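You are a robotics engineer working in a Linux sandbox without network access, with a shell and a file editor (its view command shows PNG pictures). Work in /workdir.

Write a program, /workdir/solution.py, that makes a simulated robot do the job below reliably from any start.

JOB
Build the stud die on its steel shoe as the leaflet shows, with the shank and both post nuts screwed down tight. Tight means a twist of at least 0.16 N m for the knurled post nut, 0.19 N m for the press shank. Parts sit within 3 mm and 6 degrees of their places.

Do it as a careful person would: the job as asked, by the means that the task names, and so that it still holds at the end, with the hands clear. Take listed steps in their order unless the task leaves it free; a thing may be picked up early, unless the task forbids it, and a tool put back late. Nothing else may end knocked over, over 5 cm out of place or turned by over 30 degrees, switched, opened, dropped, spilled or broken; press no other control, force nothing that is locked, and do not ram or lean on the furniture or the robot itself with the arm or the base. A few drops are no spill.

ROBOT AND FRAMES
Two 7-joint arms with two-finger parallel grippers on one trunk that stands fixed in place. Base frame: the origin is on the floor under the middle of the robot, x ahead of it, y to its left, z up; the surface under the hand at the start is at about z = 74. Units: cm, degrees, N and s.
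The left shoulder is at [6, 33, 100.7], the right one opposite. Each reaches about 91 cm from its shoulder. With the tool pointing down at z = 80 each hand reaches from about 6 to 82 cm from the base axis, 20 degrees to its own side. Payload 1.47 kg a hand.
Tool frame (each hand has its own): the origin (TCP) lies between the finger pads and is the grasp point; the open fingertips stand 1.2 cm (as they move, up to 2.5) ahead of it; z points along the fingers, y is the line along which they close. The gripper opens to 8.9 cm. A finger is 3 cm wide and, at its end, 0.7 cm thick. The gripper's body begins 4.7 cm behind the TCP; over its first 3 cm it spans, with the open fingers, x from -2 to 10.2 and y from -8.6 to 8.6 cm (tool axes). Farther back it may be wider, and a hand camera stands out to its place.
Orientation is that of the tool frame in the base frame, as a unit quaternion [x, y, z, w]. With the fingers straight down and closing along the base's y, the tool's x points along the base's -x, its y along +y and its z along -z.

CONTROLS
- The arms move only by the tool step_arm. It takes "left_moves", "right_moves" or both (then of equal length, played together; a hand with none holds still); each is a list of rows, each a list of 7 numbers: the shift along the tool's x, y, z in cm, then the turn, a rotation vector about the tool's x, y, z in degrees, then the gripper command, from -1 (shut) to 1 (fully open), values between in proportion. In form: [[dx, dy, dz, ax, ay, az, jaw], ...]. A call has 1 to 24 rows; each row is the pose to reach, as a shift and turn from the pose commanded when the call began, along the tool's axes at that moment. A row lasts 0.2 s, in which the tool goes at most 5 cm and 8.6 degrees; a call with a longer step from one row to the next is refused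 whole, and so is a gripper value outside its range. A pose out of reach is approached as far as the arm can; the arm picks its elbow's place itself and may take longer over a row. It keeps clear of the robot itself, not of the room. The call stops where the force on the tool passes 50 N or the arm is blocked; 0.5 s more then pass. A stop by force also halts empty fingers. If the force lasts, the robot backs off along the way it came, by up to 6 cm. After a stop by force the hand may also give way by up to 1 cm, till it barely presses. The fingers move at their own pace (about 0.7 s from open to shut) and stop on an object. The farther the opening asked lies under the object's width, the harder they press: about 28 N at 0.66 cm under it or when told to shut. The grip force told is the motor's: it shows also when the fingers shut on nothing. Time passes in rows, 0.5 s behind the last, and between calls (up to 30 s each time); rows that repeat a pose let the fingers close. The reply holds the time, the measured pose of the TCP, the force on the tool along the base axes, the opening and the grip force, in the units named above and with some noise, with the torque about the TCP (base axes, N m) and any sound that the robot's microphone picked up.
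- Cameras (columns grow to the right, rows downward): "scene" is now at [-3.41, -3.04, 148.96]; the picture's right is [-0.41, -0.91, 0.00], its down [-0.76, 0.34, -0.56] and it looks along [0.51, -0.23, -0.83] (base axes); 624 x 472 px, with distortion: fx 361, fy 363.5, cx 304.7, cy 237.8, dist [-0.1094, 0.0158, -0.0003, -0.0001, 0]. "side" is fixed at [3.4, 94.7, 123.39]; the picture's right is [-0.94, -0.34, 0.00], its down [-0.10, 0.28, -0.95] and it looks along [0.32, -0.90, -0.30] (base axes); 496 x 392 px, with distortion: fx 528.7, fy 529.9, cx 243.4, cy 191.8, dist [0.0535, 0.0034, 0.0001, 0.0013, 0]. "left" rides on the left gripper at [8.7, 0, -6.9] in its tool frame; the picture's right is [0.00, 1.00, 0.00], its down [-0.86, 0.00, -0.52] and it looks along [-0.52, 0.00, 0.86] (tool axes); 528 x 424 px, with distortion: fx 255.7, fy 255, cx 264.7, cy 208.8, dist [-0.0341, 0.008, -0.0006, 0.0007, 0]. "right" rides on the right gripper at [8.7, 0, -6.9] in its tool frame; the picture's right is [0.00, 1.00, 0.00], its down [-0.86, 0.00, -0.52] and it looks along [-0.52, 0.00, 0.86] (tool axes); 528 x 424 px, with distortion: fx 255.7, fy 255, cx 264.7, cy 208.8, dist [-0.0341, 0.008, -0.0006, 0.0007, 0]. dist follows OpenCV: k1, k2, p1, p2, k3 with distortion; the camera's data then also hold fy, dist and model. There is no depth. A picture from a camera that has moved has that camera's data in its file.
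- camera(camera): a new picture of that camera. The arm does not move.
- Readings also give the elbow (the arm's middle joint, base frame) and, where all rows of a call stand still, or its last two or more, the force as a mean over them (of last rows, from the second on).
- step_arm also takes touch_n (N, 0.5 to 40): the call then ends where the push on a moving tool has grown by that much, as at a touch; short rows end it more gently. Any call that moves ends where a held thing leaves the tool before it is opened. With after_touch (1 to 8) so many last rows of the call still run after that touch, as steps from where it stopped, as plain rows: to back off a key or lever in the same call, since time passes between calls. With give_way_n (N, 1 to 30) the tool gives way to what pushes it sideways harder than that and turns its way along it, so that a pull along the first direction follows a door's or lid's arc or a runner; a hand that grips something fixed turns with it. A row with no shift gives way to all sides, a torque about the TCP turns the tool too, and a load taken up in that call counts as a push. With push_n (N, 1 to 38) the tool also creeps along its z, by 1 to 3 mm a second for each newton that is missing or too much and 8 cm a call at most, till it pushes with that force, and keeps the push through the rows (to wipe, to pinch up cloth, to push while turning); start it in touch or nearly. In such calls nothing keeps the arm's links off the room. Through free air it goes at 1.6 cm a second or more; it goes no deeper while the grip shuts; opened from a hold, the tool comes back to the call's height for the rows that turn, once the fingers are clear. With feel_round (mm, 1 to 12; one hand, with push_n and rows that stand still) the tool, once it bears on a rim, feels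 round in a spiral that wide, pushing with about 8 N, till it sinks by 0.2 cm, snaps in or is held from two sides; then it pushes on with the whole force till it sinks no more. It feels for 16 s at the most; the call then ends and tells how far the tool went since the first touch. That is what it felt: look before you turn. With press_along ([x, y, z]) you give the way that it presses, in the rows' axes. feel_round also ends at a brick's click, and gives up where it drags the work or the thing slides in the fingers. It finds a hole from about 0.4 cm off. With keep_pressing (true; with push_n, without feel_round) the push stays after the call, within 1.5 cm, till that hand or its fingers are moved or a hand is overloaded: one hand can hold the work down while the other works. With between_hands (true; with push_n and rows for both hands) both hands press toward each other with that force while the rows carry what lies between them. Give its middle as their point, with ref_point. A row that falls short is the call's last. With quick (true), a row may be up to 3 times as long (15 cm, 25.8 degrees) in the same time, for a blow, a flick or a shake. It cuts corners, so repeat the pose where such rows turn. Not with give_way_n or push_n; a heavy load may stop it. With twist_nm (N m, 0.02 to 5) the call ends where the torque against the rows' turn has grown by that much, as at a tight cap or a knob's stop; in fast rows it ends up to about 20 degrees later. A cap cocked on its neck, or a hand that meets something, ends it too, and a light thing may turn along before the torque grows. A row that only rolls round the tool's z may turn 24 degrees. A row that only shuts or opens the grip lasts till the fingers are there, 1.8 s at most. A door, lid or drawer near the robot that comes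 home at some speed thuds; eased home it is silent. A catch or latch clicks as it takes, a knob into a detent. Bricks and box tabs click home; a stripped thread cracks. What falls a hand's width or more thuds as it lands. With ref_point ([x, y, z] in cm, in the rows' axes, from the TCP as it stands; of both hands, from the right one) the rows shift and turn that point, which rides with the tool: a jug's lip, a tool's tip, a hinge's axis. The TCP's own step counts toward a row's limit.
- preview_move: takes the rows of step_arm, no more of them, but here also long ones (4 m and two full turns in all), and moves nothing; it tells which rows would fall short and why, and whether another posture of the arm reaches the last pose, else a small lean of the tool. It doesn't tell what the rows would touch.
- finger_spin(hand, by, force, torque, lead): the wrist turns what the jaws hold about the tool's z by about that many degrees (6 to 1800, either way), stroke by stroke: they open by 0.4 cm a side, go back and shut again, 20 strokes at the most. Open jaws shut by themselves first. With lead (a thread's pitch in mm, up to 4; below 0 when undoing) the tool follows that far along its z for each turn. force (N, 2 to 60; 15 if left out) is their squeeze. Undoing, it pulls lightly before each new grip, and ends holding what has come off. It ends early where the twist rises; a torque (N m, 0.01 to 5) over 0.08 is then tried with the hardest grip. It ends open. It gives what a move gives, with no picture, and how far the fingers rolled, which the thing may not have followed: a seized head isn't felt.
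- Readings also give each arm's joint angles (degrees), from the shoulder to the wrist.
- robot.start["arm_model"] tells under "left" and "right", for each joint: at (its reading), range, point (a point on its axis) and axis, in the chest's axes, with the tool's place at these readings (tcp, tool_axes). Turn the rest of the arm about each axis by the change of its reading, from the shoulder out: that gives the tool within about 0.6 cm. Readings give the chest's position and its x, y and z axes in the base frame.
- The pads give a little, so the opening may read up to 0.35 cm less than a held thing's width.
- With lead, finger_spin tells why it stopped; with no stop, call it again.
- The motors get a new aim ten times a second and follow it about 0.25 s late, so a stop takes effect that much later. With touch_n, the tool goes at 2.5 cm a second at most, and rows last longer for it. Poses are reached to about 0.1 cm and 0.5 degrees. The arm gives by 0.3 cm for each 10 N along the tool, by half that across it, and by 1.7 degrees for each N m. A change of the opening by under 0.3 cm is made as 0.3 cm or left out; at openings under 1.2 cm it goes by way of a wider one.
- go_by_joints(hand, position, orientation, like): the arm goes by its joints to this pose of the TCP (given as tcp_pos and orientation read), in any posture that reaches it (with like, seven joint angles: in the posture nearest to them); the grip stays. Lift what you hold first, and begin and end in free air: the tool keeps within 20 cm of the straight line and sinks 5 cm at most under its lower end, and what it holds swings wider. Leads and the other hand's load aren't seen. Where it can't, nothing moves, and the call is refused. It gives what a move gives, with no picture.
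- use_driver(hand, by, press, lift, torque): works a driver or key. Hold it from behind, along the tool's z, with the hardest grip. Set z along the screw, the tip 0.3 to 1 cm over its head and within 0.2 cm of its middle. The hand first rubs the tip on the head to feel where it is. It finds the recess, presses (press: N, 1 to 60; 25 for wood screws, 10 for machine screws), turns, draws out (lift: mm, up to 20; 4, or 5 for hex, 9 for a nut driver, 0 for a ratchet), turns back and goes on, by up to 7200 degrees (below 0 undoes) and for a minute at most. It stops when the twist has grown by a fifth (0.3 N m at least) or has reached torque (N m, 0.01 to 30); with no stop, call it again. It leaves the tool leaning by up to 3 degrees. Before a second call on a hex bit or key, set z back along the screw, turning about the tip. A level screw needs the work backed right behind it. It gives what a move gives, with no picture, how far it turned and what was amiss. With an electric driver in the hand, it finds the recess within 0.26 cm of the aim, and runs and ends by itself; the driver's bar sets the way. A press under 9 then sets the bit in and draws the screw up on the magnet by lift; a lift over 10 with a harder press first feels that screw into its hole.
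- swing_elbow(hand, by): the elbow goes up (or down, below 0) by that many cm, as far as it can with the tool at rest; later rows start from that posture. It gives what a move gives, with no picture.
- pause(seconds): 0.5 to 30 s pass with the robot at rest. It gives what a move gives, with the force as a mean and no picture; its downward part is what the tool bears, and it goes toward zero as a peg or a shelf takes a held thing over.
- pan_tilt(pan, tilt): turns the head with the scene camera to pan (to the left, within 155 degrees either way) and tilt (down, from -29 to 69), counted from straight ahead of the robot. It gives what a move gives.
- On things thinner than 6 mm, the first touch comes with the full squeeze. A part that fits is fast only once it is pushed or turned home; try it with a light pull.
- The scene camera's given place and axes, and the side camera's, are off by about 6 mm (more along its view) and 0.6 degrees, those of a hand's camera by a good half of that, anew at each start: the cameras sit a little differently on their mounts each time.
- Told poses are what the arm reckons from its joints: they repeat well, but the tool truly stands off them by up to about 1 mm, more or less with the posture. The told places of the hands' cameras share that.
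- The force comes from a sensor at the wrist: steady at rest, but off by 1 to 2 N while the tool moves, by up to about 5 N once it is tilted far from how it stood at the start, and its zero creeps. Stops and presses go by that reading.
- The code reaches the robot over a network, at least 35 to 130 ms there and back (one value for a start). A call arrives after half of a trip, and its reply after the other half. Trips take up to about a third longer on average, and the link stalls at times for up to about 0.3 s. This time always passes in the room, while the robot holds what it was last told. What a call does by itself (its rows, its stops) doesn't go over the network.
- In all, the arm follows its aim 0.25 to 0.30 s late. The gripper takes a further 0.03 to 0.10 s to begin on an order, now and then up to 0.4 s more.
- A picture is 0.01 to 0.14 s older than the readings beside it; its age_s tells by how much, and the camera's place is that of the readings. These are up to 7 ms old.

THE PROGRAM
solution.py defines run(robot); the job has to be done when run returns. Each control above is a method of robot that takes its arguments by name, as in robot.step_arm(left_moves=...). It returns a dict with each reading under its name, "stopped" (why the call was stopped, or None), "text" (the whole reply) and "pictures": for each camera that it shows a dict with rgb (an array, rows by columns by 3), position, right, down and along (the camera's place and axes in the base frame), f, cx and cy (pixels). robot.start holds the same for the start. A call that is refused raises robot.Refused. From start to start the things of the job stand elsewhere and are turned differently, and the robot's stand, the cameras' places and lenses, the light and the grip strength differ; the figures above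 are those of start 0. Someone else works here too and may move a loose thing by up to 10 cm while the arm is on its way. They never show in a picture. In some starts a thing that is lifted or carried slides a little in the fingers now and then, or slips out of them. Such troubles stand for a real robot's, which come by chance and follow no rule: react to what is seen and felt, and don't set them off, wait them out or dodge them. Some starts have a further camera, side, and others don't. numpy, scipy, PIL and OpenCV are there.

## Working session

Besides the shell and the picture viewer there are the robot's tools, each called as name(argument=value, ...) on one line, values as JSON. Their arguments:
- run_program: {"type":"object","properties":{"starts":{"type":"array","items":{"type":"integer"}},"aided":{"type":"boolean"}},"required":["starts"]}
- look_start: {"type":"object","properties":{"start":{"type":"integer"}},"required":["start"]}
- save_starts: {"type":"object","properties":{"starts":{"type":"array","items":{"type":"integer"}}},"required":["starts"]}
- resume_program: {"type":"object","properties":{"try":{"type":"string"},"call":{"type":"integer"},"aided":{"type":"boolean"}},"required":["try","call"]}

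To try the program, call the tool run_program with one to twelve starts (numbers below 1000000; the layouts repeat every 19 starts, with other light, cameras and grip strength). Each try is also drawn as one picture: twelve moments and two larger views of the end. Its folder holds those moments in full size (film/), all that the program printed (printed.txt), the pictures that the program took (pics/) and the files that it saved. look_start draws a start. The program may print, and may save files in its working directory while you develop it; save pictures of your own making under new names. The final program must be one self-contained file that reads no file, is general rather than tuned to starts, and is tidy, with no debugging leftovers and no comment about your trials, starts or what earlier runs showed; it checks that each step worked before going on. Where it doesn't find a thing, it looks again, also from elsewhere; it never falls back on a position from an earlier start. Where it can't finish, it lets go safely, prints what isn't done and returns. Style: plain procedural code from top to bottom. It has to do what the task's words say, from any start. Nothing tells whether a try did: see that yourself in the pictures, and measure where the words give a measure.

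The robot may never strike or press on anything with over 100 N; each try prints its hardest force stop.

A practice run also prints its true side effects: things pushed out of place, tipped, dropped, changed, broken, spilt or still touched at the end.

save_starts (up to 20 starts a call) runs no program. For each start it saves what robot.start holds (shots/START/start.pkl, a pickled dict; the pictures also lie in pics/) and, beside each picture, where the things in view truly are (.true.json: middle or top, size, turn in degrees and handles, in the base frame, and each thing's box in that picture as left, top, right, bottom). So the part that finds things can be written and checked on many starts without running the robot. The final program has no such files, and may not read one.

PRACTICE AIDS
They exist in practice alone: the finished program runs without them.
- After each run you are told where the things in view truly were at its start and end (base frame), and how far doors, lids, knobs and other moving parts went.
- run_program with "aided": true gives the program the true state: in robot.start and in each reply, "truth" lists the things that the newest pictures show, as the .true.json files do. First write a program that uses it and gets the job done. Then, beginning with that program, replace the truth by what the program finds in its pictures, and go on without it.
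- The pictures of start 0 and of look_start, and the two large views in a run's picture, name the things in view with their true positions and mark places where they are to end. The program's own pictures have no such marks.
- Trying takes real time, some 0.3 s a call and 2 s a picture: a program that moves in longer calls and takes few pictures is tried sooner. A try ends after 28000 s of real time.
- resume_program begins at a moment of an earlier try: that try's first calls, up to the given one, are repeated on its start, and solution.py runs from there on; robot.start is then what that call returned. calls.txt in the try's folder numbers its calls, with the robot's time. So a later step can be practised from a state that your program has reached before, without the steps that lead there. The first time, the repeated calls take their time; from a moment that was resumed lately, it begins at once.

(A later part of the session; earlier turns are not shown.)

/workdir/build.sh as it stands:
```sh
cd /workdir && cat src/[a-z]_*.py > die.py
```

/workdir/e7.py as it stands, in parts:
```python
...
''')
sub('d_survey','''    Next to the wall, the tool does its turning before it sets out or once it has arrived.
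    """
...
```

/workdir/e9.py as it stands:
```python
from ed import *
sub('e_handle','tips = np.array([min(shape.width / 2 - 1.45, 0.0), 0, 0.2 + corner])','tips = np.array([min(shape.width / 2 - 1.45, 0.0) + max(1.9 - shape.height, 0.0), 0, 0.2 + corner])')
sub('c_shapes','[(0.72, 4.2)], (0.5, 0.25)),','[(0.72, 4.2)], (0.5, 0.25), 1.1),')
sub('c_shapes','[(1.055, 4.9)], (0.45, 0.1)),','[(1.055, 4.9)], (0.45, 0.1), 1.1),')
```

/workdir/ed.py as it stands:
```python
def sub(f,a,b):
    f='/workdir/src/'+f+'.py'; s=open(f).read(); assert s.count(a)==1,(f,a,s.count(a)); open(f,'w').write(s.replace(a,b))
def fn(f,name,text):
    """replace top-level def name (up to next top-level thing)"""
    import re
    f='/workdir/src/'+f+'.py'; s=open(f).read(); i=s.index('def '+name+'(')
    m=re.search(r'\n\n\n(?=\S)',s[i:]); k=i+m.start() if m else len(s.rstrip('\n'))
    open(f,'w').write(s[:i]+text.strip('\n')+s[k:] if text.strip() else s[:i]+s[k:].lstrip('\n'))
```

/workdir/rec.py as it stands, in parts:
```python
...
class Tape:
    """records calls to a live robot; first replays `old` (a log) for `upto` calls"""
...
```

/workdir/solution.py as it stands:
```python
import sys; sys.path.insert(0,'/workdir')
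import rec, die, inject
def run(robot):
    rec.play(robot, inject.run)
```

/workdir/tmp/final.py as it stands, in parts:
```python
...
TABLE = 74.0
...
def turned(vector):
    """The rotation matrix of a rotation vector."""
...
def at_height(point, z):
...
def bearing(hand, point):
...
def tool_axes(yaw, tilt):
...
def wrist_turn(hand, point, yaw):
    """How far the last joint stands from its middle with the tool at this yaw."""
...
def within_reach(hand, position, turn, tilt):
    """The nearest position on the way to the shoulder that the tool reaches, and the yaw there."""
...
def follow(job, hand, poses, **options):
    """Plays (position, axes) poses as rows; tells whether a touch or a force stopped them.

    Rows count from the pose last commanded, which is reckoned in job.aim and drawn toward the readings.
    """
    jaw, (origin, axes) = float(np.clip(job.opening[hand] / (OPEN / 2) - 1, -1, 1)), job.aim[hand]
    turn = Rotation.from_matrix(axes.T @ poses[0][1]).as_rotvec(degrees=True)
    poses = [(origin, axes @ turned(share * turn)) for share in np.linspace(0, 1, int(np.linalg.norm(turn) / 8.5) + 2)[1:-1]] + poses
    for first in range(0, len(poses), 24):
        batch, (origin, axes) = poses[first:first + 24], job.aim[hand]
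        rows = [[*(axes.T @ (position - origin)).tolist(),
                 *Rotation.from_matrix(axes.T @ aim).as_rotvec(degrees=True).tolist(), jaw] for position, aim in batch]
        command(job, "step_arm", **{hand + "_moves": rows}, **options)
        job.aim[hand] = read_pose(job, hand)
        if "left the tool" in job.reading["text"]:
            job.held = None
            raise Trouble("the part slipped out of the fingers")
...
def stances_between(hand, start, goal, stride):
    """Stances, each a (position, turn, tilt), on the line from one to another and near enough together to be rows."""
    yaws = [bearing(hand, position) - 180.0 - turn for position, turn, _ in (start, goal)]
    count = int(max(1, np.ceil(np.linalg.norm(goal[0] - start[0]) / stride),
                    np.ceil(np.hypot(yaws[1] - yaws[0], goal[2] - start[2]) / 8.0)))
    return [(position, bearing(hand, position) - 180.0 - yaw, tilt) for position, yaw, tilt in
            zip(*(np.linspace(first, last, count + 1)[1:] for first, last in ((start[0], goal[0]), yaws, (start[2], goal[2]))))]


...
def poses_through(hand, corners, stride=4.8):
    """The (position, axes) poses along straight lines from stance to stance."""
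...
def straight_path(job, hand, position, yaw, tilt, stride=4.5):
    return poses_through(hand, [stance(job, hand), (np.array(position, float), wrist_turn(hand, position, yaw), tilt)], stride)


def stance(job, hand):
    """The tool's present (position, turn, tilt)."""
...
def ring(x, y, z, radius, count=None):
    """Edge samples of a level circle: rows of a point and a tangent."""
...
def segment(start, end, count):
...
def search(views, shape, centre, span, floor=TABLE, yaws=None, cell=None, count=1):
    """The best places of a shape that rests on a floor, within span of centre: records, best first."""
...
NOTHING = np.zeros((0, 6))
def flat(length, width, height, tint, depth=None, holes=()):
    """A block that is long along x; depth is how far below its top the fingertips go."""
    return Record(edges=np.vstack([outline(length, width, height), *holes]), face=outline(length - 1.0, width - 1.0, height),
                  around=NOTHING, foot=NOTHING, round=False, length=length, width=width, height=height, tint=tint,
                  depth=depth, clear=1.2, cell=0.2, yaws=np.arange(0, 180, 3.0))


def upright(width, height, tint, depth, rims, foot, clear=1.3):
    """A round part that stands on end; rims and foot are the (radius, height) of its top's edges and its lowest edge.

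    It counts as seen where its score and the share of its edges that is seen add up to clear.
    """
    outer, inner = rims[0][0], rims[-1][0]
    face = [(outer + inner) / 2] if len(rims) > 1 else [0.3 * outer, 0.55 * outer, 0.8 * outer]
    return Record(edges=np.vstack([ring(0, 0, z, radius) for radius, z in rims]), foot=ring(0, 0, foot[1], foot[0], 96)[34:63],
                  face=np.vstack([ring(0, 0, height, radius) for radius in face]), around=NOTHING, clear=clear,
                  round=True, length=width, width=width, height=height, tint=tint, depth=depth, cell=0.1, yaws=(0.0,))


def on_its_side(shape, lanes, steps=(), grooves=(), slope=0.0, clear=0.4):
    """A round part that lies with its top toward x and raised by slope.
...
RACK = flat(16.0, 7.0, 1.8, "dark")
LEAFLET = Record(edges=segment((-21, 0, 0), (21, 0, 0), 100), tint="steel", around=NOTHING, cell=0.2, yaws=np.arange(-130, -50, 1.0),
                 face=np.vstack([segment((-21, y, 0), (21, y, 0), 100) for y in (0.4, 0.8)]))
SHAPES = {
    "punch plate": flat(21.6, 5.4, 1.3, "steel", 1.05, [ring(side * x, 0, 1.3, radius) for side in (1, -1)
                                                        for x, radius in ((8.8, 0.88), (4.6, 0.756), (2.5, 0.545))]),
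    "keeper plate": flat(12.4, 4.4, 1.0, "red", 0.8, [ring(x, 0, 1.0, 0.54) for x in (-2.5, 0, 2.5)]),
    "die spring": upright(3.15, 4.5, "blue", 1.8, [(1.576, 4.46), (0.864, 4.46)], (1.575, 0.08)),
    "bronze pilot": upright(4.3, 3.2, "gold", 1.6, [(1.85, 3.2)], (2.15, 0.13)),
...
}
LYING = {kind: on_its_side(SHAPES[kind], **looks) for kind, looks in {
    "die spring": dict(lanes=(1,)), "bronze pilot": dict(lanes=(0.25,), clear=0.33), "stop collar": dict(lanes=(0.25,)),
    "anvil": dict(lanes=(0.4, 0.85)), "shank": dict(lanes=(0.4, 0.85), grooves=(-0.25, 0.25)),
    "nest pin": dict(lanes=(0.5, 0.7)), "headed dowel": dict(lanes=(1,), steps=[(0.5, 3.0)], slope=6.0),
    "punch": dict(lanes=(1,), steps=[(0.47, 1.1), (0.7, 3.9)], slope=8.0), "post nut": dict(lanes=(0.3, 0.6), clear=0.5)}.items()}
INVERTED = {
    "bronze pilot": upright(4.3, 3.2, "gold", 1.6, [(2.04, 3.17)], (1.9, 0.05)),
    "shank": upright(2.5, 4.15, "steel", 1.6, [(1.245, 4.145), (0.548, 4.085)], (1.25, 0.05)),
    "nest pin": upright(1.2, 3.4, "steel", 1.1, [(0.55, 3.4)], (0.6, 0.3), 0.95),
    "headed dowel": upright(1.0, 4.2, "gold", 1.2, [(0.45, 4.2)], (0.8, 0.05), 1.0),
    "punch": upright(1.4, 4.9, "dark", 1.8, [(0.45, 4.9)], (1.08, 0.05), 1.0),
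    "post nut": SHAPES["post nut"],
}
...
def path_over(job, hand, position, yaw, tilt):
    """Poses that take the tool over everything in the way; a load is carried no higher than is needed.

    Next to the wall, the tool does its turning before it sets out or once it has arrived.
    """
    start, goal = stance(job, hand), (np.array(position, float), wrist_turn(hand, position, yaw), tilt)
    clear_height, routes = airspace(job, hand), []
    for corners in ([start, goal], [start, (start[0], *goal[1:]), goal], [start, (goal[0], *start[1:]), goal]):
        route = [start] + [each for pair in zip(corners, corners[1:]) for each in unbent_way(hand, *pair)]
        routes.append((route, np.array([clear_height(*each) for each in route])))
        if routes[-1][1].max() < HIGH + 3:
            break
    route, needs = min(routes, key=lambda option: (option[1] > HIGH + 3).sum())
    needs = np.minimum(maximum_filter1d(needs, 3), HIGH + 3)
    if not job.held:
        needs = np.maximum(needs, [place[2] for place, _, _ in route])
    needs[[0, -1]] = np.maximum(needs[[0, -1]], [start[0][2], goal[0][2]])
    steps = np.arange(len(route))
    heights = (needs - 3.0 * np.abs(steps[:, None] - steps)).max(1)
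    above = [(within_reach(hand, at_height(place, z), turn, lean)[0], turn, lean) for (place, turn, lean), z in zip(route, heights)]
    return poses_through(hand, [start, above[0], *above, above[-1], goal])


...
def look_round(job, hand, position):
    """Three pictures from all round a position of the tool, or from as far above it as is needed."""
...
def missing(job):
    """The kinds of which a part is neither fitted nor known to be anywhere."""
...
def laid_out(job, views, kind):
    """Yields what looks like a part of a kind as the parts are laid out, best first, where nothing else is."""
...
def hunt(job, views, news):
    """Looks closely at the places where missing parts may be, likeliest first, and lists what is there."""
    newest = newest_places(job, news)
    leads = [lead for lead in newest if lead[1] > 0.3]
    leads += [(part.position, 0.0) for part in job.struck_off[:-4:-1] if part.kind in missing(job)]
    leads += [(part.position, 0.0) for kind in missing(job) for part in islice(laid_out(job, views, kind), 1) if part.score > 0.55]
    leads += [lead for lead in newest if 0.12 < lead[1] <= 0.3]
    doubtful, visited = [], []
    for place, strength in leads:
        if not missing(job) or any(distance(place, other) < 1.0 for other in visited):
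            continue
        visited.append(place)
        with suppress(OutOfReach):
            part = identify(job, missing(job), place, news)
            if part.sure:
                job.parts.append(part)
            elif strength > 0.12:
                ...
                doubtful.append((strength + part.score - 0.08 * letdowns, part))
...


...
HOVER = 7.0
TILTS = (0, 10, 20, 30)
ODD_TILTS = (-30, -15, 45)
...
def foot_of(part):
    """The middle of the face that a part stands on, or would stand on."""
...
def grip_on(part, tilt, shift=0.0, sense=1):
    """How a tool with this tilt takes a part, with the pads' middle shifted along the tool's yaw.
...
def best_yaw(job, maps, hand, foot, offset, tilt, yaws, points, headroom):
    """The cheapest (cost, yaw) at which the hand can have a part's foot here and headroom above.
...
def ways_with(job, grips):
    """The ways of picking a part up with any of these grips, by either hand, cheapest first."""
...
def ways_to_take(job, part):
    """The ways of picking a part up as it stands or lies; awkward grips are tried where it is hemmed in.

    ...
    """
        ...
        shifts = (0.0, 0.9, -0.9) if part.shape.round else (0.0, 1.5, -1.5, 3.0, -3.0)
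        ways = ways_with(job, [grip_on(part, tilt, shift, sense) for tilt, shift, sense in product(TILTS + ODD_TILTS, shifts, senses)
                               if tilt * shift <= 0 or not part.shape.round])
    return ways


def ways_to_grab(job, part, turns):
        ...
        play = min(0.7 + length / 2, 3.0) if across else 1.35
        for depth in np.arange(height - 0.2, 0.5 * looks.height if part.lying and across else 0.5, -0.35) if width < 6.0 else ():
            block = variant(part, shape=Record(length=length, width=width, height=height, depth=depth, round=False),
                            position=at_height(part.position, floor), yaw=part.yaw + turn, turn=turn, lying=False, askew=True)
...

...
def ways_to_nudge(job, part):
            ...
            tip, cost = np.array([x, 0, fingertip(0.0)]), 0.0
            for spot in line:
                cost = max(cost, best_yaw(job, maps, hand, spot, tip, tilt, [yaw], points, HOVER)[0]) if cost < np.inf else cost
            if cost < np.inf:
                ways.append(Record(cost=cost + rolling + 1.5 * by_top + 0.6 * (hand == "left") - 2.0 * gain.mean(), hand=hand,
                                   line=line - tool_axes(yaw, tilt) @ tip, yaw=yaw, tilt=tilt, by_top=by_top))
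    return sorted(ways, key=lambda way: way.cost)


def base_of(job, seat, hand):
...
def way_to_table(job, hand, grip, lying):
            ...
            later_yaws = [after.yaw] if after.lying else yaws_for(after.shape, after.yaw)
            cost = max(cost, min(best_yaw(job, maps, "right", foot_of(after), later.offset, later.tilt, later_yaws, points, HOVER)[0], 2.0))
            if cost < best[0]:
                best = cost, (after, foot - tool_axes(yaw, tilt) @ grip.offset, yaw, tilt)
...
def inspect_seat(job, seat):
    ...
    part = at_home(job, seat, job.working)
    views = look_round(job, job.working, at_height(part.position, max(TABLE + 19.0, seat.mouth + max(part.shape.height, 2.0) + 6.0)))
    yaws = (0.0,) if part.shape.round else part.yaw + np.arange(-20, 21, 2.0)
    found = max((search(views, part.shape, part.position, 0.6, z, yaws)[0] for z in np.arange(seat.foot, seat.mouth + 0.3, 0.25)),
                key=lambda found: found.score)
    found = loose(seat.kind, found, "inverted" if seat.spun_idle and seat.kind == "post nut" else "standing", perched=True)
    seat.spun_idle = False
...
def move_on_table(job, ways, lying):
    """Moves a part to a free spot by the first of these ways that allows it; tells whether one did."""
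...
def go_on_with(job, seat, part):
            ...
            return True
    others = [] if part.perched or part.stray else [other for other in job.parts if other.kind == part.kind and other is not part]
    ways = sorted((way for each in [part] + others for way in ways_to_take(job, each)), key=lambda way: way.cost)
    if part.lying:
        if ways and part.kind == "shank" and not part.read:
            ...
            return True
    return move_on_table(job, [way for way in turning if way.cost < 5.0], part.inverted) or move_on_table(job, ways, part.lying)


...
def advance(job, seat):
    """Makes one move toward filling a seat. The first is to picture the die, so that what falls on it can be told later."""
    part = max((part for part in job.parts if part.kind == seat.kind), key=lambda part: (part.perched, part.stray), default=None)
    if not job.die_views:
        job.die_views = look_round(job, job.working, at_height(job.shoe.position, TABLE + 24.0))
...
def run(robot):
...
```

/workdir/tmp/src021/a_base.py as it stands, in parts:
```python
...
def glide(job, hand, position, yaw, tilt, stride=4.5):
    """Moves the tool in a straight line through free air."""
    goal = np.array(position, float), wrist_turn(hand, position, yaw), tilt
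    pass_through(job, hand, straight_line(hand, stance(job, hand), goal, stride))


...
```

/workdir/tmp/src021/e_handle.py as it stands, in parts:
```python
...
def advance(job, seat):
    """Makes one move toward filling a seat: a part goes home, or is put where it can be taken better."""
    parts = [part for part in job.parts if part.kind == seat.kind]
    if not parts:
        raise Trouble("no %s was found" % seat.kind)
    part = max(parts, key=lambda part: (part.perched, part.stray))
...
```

```bash
cd /workdir; python3 - <<'E'
from ed import *
sub('a_base','''    poses = [(origin, axes @ turned(share * turn)) for share in np.linspace(0, 1, int(np.linalg.norm(turn) / 8.5) + 2)[1:-1]] + poses
''','''    shares = np.linspace(0, 1, int(np.linalg.norm(turn) / 8.5) + 2)[1:-1]
    poses = [(origin, axes @ turned(share * turn)) for share in shares] + poses
''')
sub('a_base','''    return [(position, bearing(hand, position) - 180.0 - yaw, tilt) for position, yaw, tilt in
            zip(*(np.linspace(first, last, count + 1)[1:] for first, last in ((start[0], goal[0]), yaws, (start[2], goal[2]))))]
''','''    courses = [np.linspace(first, last, count + 1)[1:] for first, last in ((start[0], goal[0]), yaws, (start[2], goal[2]))]
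    return [(position, bearing(hand, position) - 180.0 - yaw, tilt) for position, yaw, tilt in zip(*courses)]
''')
sub('a_base','''    return poses_through(hand, [stance(job, hand), (np.array(position, float), wrist_turn(hand, position, yaw), tilt)], stride)
''','''    goal = np.array(position, float), wrist_turn(hand, position, yaw), tilt
    return poses_through(hand, [stance(job, hand), goal], stride)
''')
sub('c_shapes','''    return Record(edges=np.vstack([ring(0, 0, z, radius) for radius, z in rims]), foot=ring(0, 0, foot[1], foot[0], 96)[34:63],
                  face=np.vstack([ring(0, 0, height, radius) for radius in face]), around=NOTHING, clear=clear,
                  round=True, length=width, width=width, height=height, tint=tint, depth=depth, cell=0.1, yaws=(0.0,))
''','''    return Record(edges=np.vstack([ring(0, 0, z, radius) for radius, z in rims]),
                  face=np.vstack([ring(0, 0, height, radius) for radius in face]),
                  foot=ring(0, 0, foot[1], foot[0], 96)[34:63], around=NOTHING, clear=clear,
                  round=True, length=width, width=width, height=height, tint=tint, depth=depth, cell=0.1, yaws=(0.0,))
''')
sub('c_shapes','''cell=0.2, yaws=np.arange(-130, -50, 1.0),
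                 face=np.vstack([segment((-21, y, 0), (21, y, 0), 100) for y in (0.4, 0.8)]))''','''cell=0.2,
                 face=np.vstack([segment((-21, y, 0), (21, y, 0), 100) for y in (0.4, 0.8)]), yaws=np.arange(-130, -50, 1.0))''')
sub('c_shapes','''LYING = {kind: on_its_side(SHAPES[kind], **looks) for kind, looks in {
    "die spring": dict(lanes=(1,)), "bronze pilot": dict(lanes=(0.25,), clear=0.33), "stop collar": dict(lanes=(0.25,)),
    "anvil": dict(lanes=(0.4, 0.85)), "shank": dict(lanes=(0.4, 0.85), grooves=(-0.25, 0.25)),
    "nest pin": dict(lanes=(0.5, 0.7)), "headed dowel": dict(lanes=(1,), steps=[(0.5, 3.0)], slope=6.0),
    "punch": dict(lanes=(1,), steps=[(0.47, 1.1), (0.7, 3.9)], slope=8.0), "post nut": dict(lanes=(0.3, 0.6), clear=0.5)}.items()}
''','''LYING = {
    "die spring": on_its_side(SHAPES["die spring"], (1,)),
    "bronze pilot": on_its_side(SHAPES["bronze pilot"], (0.25,), clear=0.33),
    "post nut": on_its_side(SHAPES["post nut"], (0.3, 0.6), clear=0.5),
    "stop collar": on_its_side(SHAPES["stop collar"], (0.25,)),
    "anvil": on_its_side(SHAPES["anvil"], (0.4, 0.85)),
    "shank": on_its_side(SHAPES["shank"], (0.4, 0.85), grooves=(-0.25, 0.25)),
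    "headed dowel": on_its_side(SHAPES["headed dowel"], (1,), steps=[(0.5, 3.0)], slope=6.0),
    "nest pin": on_its_side(SHAPES["nest pin"], (0.5, 0.7)),
    "punch": on_its_side(SHAPES["punch"], (1,), steps=[(0.47, 1.1), (0.7, 3.9)], slope=8.0),
}
''')
sub('d_survey','''    above = [(within_reach(hand, at_height(place, z), turn, lean)[0], turn, lean) for (place, turn, lean), z in zip(route, heights)]
''','''    above = [(within_reach(hand, at_height(place, z), turn, lean)[0], turn, lean)
             for (place, turn, lean), z in zip(route, heights)]
''')
sub('d_survey','''    leads += [(part.position, 0.0) for kind in missing(job) for part in islice(laid_out(job, views, kind), 1) if part.score > 0.55]
''','''    leads += [(part.position, 0.0) for kind in missing(job) for part in islice(laid_out(job, views, kind), 1)
              if part.score > 0.55]
''')
sub('e_handle','''        ways = ways_with(job, [grip_on(part, tilt, shift, sense) for tilt, shift, sense in product(TILTS + ODD_TILTS, shifts, senses)
                               if tilt * shift <= 0 or not part.shape.round])
''','''        ways = ways_with(job, [grip_on(part, tilt, shift, sense)
                               for tilt, shift, sense in product(TILTS + ODD_TILTS, shifts, senses)
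                               if tilt * shift <= 0 or not part.shape.round])
''')
sub('e_handle','''        for depth in np.arange(height - 0.2, 0.5 * looks.height if part.lying and across else 0.5, -0.35) if width < 6.0 else ():
''','''        least = 0.5 * looks.height if part.lying and across else 0.5
        for depth in np.arange(height - 0.2, least, -0.35) if width < 6.0 else ():
''')
sub('e_handle','''            for spot in line:
                cost = max(cost, best_yaw(job, maps, hand, spot, tip, tilt, [yaw], points, HOVER)[0]) if cost < np.inf else cost
            if cost < np.inf:
                ways.append(Record(cost=cost + rolling + 1.5 * by_top + 0.6 * (hand == "left") - 2.0 * gain.mean(), hand=hand,
                                   line=line - tool_axes(yaw, tilt) @ tip, yaw=yaw, tilt=tilt, by_top=by_top))
''','''            for spot in line:
                cost = max(cost, best_yaw(job, maps, hand, spot, tip, tilt, [yaw], points, HOVER)[0])
                if cost == np.inf:
                    break
            else:
                ways.append(Record(cost=cost + rolling + 1.5 * by_top + 0.6 * (hand == "left") - 2.0 * gain.mean(),
                                   hand=hand, line=line - tool_axes(yaw, tilt) @ tip, yaw=yaw, tilt=tilt, by_top=by_top))
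''')
sub('e_handle','''            cost = max(cost, min(best_yaw(job, maps, "right", foot_of(after), later.offset, later.tilt, later_yaws, points, HOVER)[0], 2.0))
''','''            later_cost = best_yaw(job, maps, "right", foot_of(after), later.offset, later.tilt, later_yaws, points, HOVER)[0]
            cost = max(cost, min(later_cost, 2.0))
''')
sub('e_handle','''    views = look_round(job, job.working, at_height(part.position, max(TABLE + 19.0, seat.mouth + max(part.shape.height, 2.0) + 6.0)))
''','''    above = max(TABLE + 19.0, seat.mouth + max(part.shape.height, 2.0) + 6.0)
    views = look_round(job, job.working, at_height(part.position, above))
''')
sub('e_handle','''    found = max((search(views, part.shape, part.position, 0.6, z, yaws)[0] for z in np.arange(seat.foot, seat.mouth + 0.3, 0.25)),
                key=lambda found: found.score)
''','''    found = max((search(views, part.shape, part.position, 0.6, z, yaws)[0]
                 for z in np.arange(seat.foot, seat.mouth + 0.3, 0.25)), key=lambda found: found.score)
''')
sub('e_handle','''    others = [] if part.perched or part.stray else [other for other in job.parts if other.kind == part.kind and other is not part]
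    ways = sorted((way for each in [part] + others for way in ways_to_take(job, each)), key=lambda way: way.cost)
''','''    choice = [part] if part.perched or part.stray else [other for other in job.parts if other.kind == part.kind]
    ways = sorted((way for each in choice for way in ways_to_take(job, each)), key=lambda way: way.cost)
''')
sub('e_handle','''    return move_on_table(job, [way for way in turning if way.cost < 5.0], part.inverted) or move_on_table(job, ways, part.lying)
''','''    roomy = [way for way in turning if way.cost < 5.0]
    return move_on_table(job, roomy, part.inverted) or move_on_table(job, ways, part.lying)
''')
sub('e_handle','''    part = max((part for part in job.parts if part.kind == seat.kind), key=lambda part: (part.perched, part.stray), default=None)
''','''    parts = [part for part in job.parts if part.kind == seat.kind]
    part = max(parts, key=lambda part: (part.perched, part.stray), default=None)
''')
E
sh final.sh; cat > t45.py <<'E'
# replay a normal run with the stripped final program: do the calls stay the same?
import sys,rec,types,resource,numpy as np
m=types.ModuleType('f'); exec(open('tmp/final.py').read(),m.__dict__)
t=rec.Tape(None,f'runs/{sys.argv[1]}/log.pkl'); b=resource.getrusage(0).ru_maxrss//1024
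try: m.run(t)
except rec.End as e: print(e)
print(len(t.log),len(t.old),'mem',resource.getrusage(0).ru_maxrss//1024-b)
E
time python3 t45.py 023_start92; time python3 t45.py 023_start100
```

```text
unused [] lines 1754 longest 126 prints 3
[] []
The die is built, and the shank and both nuts are tight.
545 545 mem 146
the anvil was not gripped; looking again
replay diverged at call 294: camera vs step_arm
294 677 mem 186
real	0m34.214s
user	0m34.608s
sys	0m0.376s

real	0m26.744s
user	0m27.561s
sys	0m0.340s
```

```bash
cd /workdir; cp solution.py tmp/wrap_inject.py; cp tmp/final.py solution.py; cp tmp/final.py tmp/final027.py; cp -r src tmp/src027
```

```text
(no output)
```

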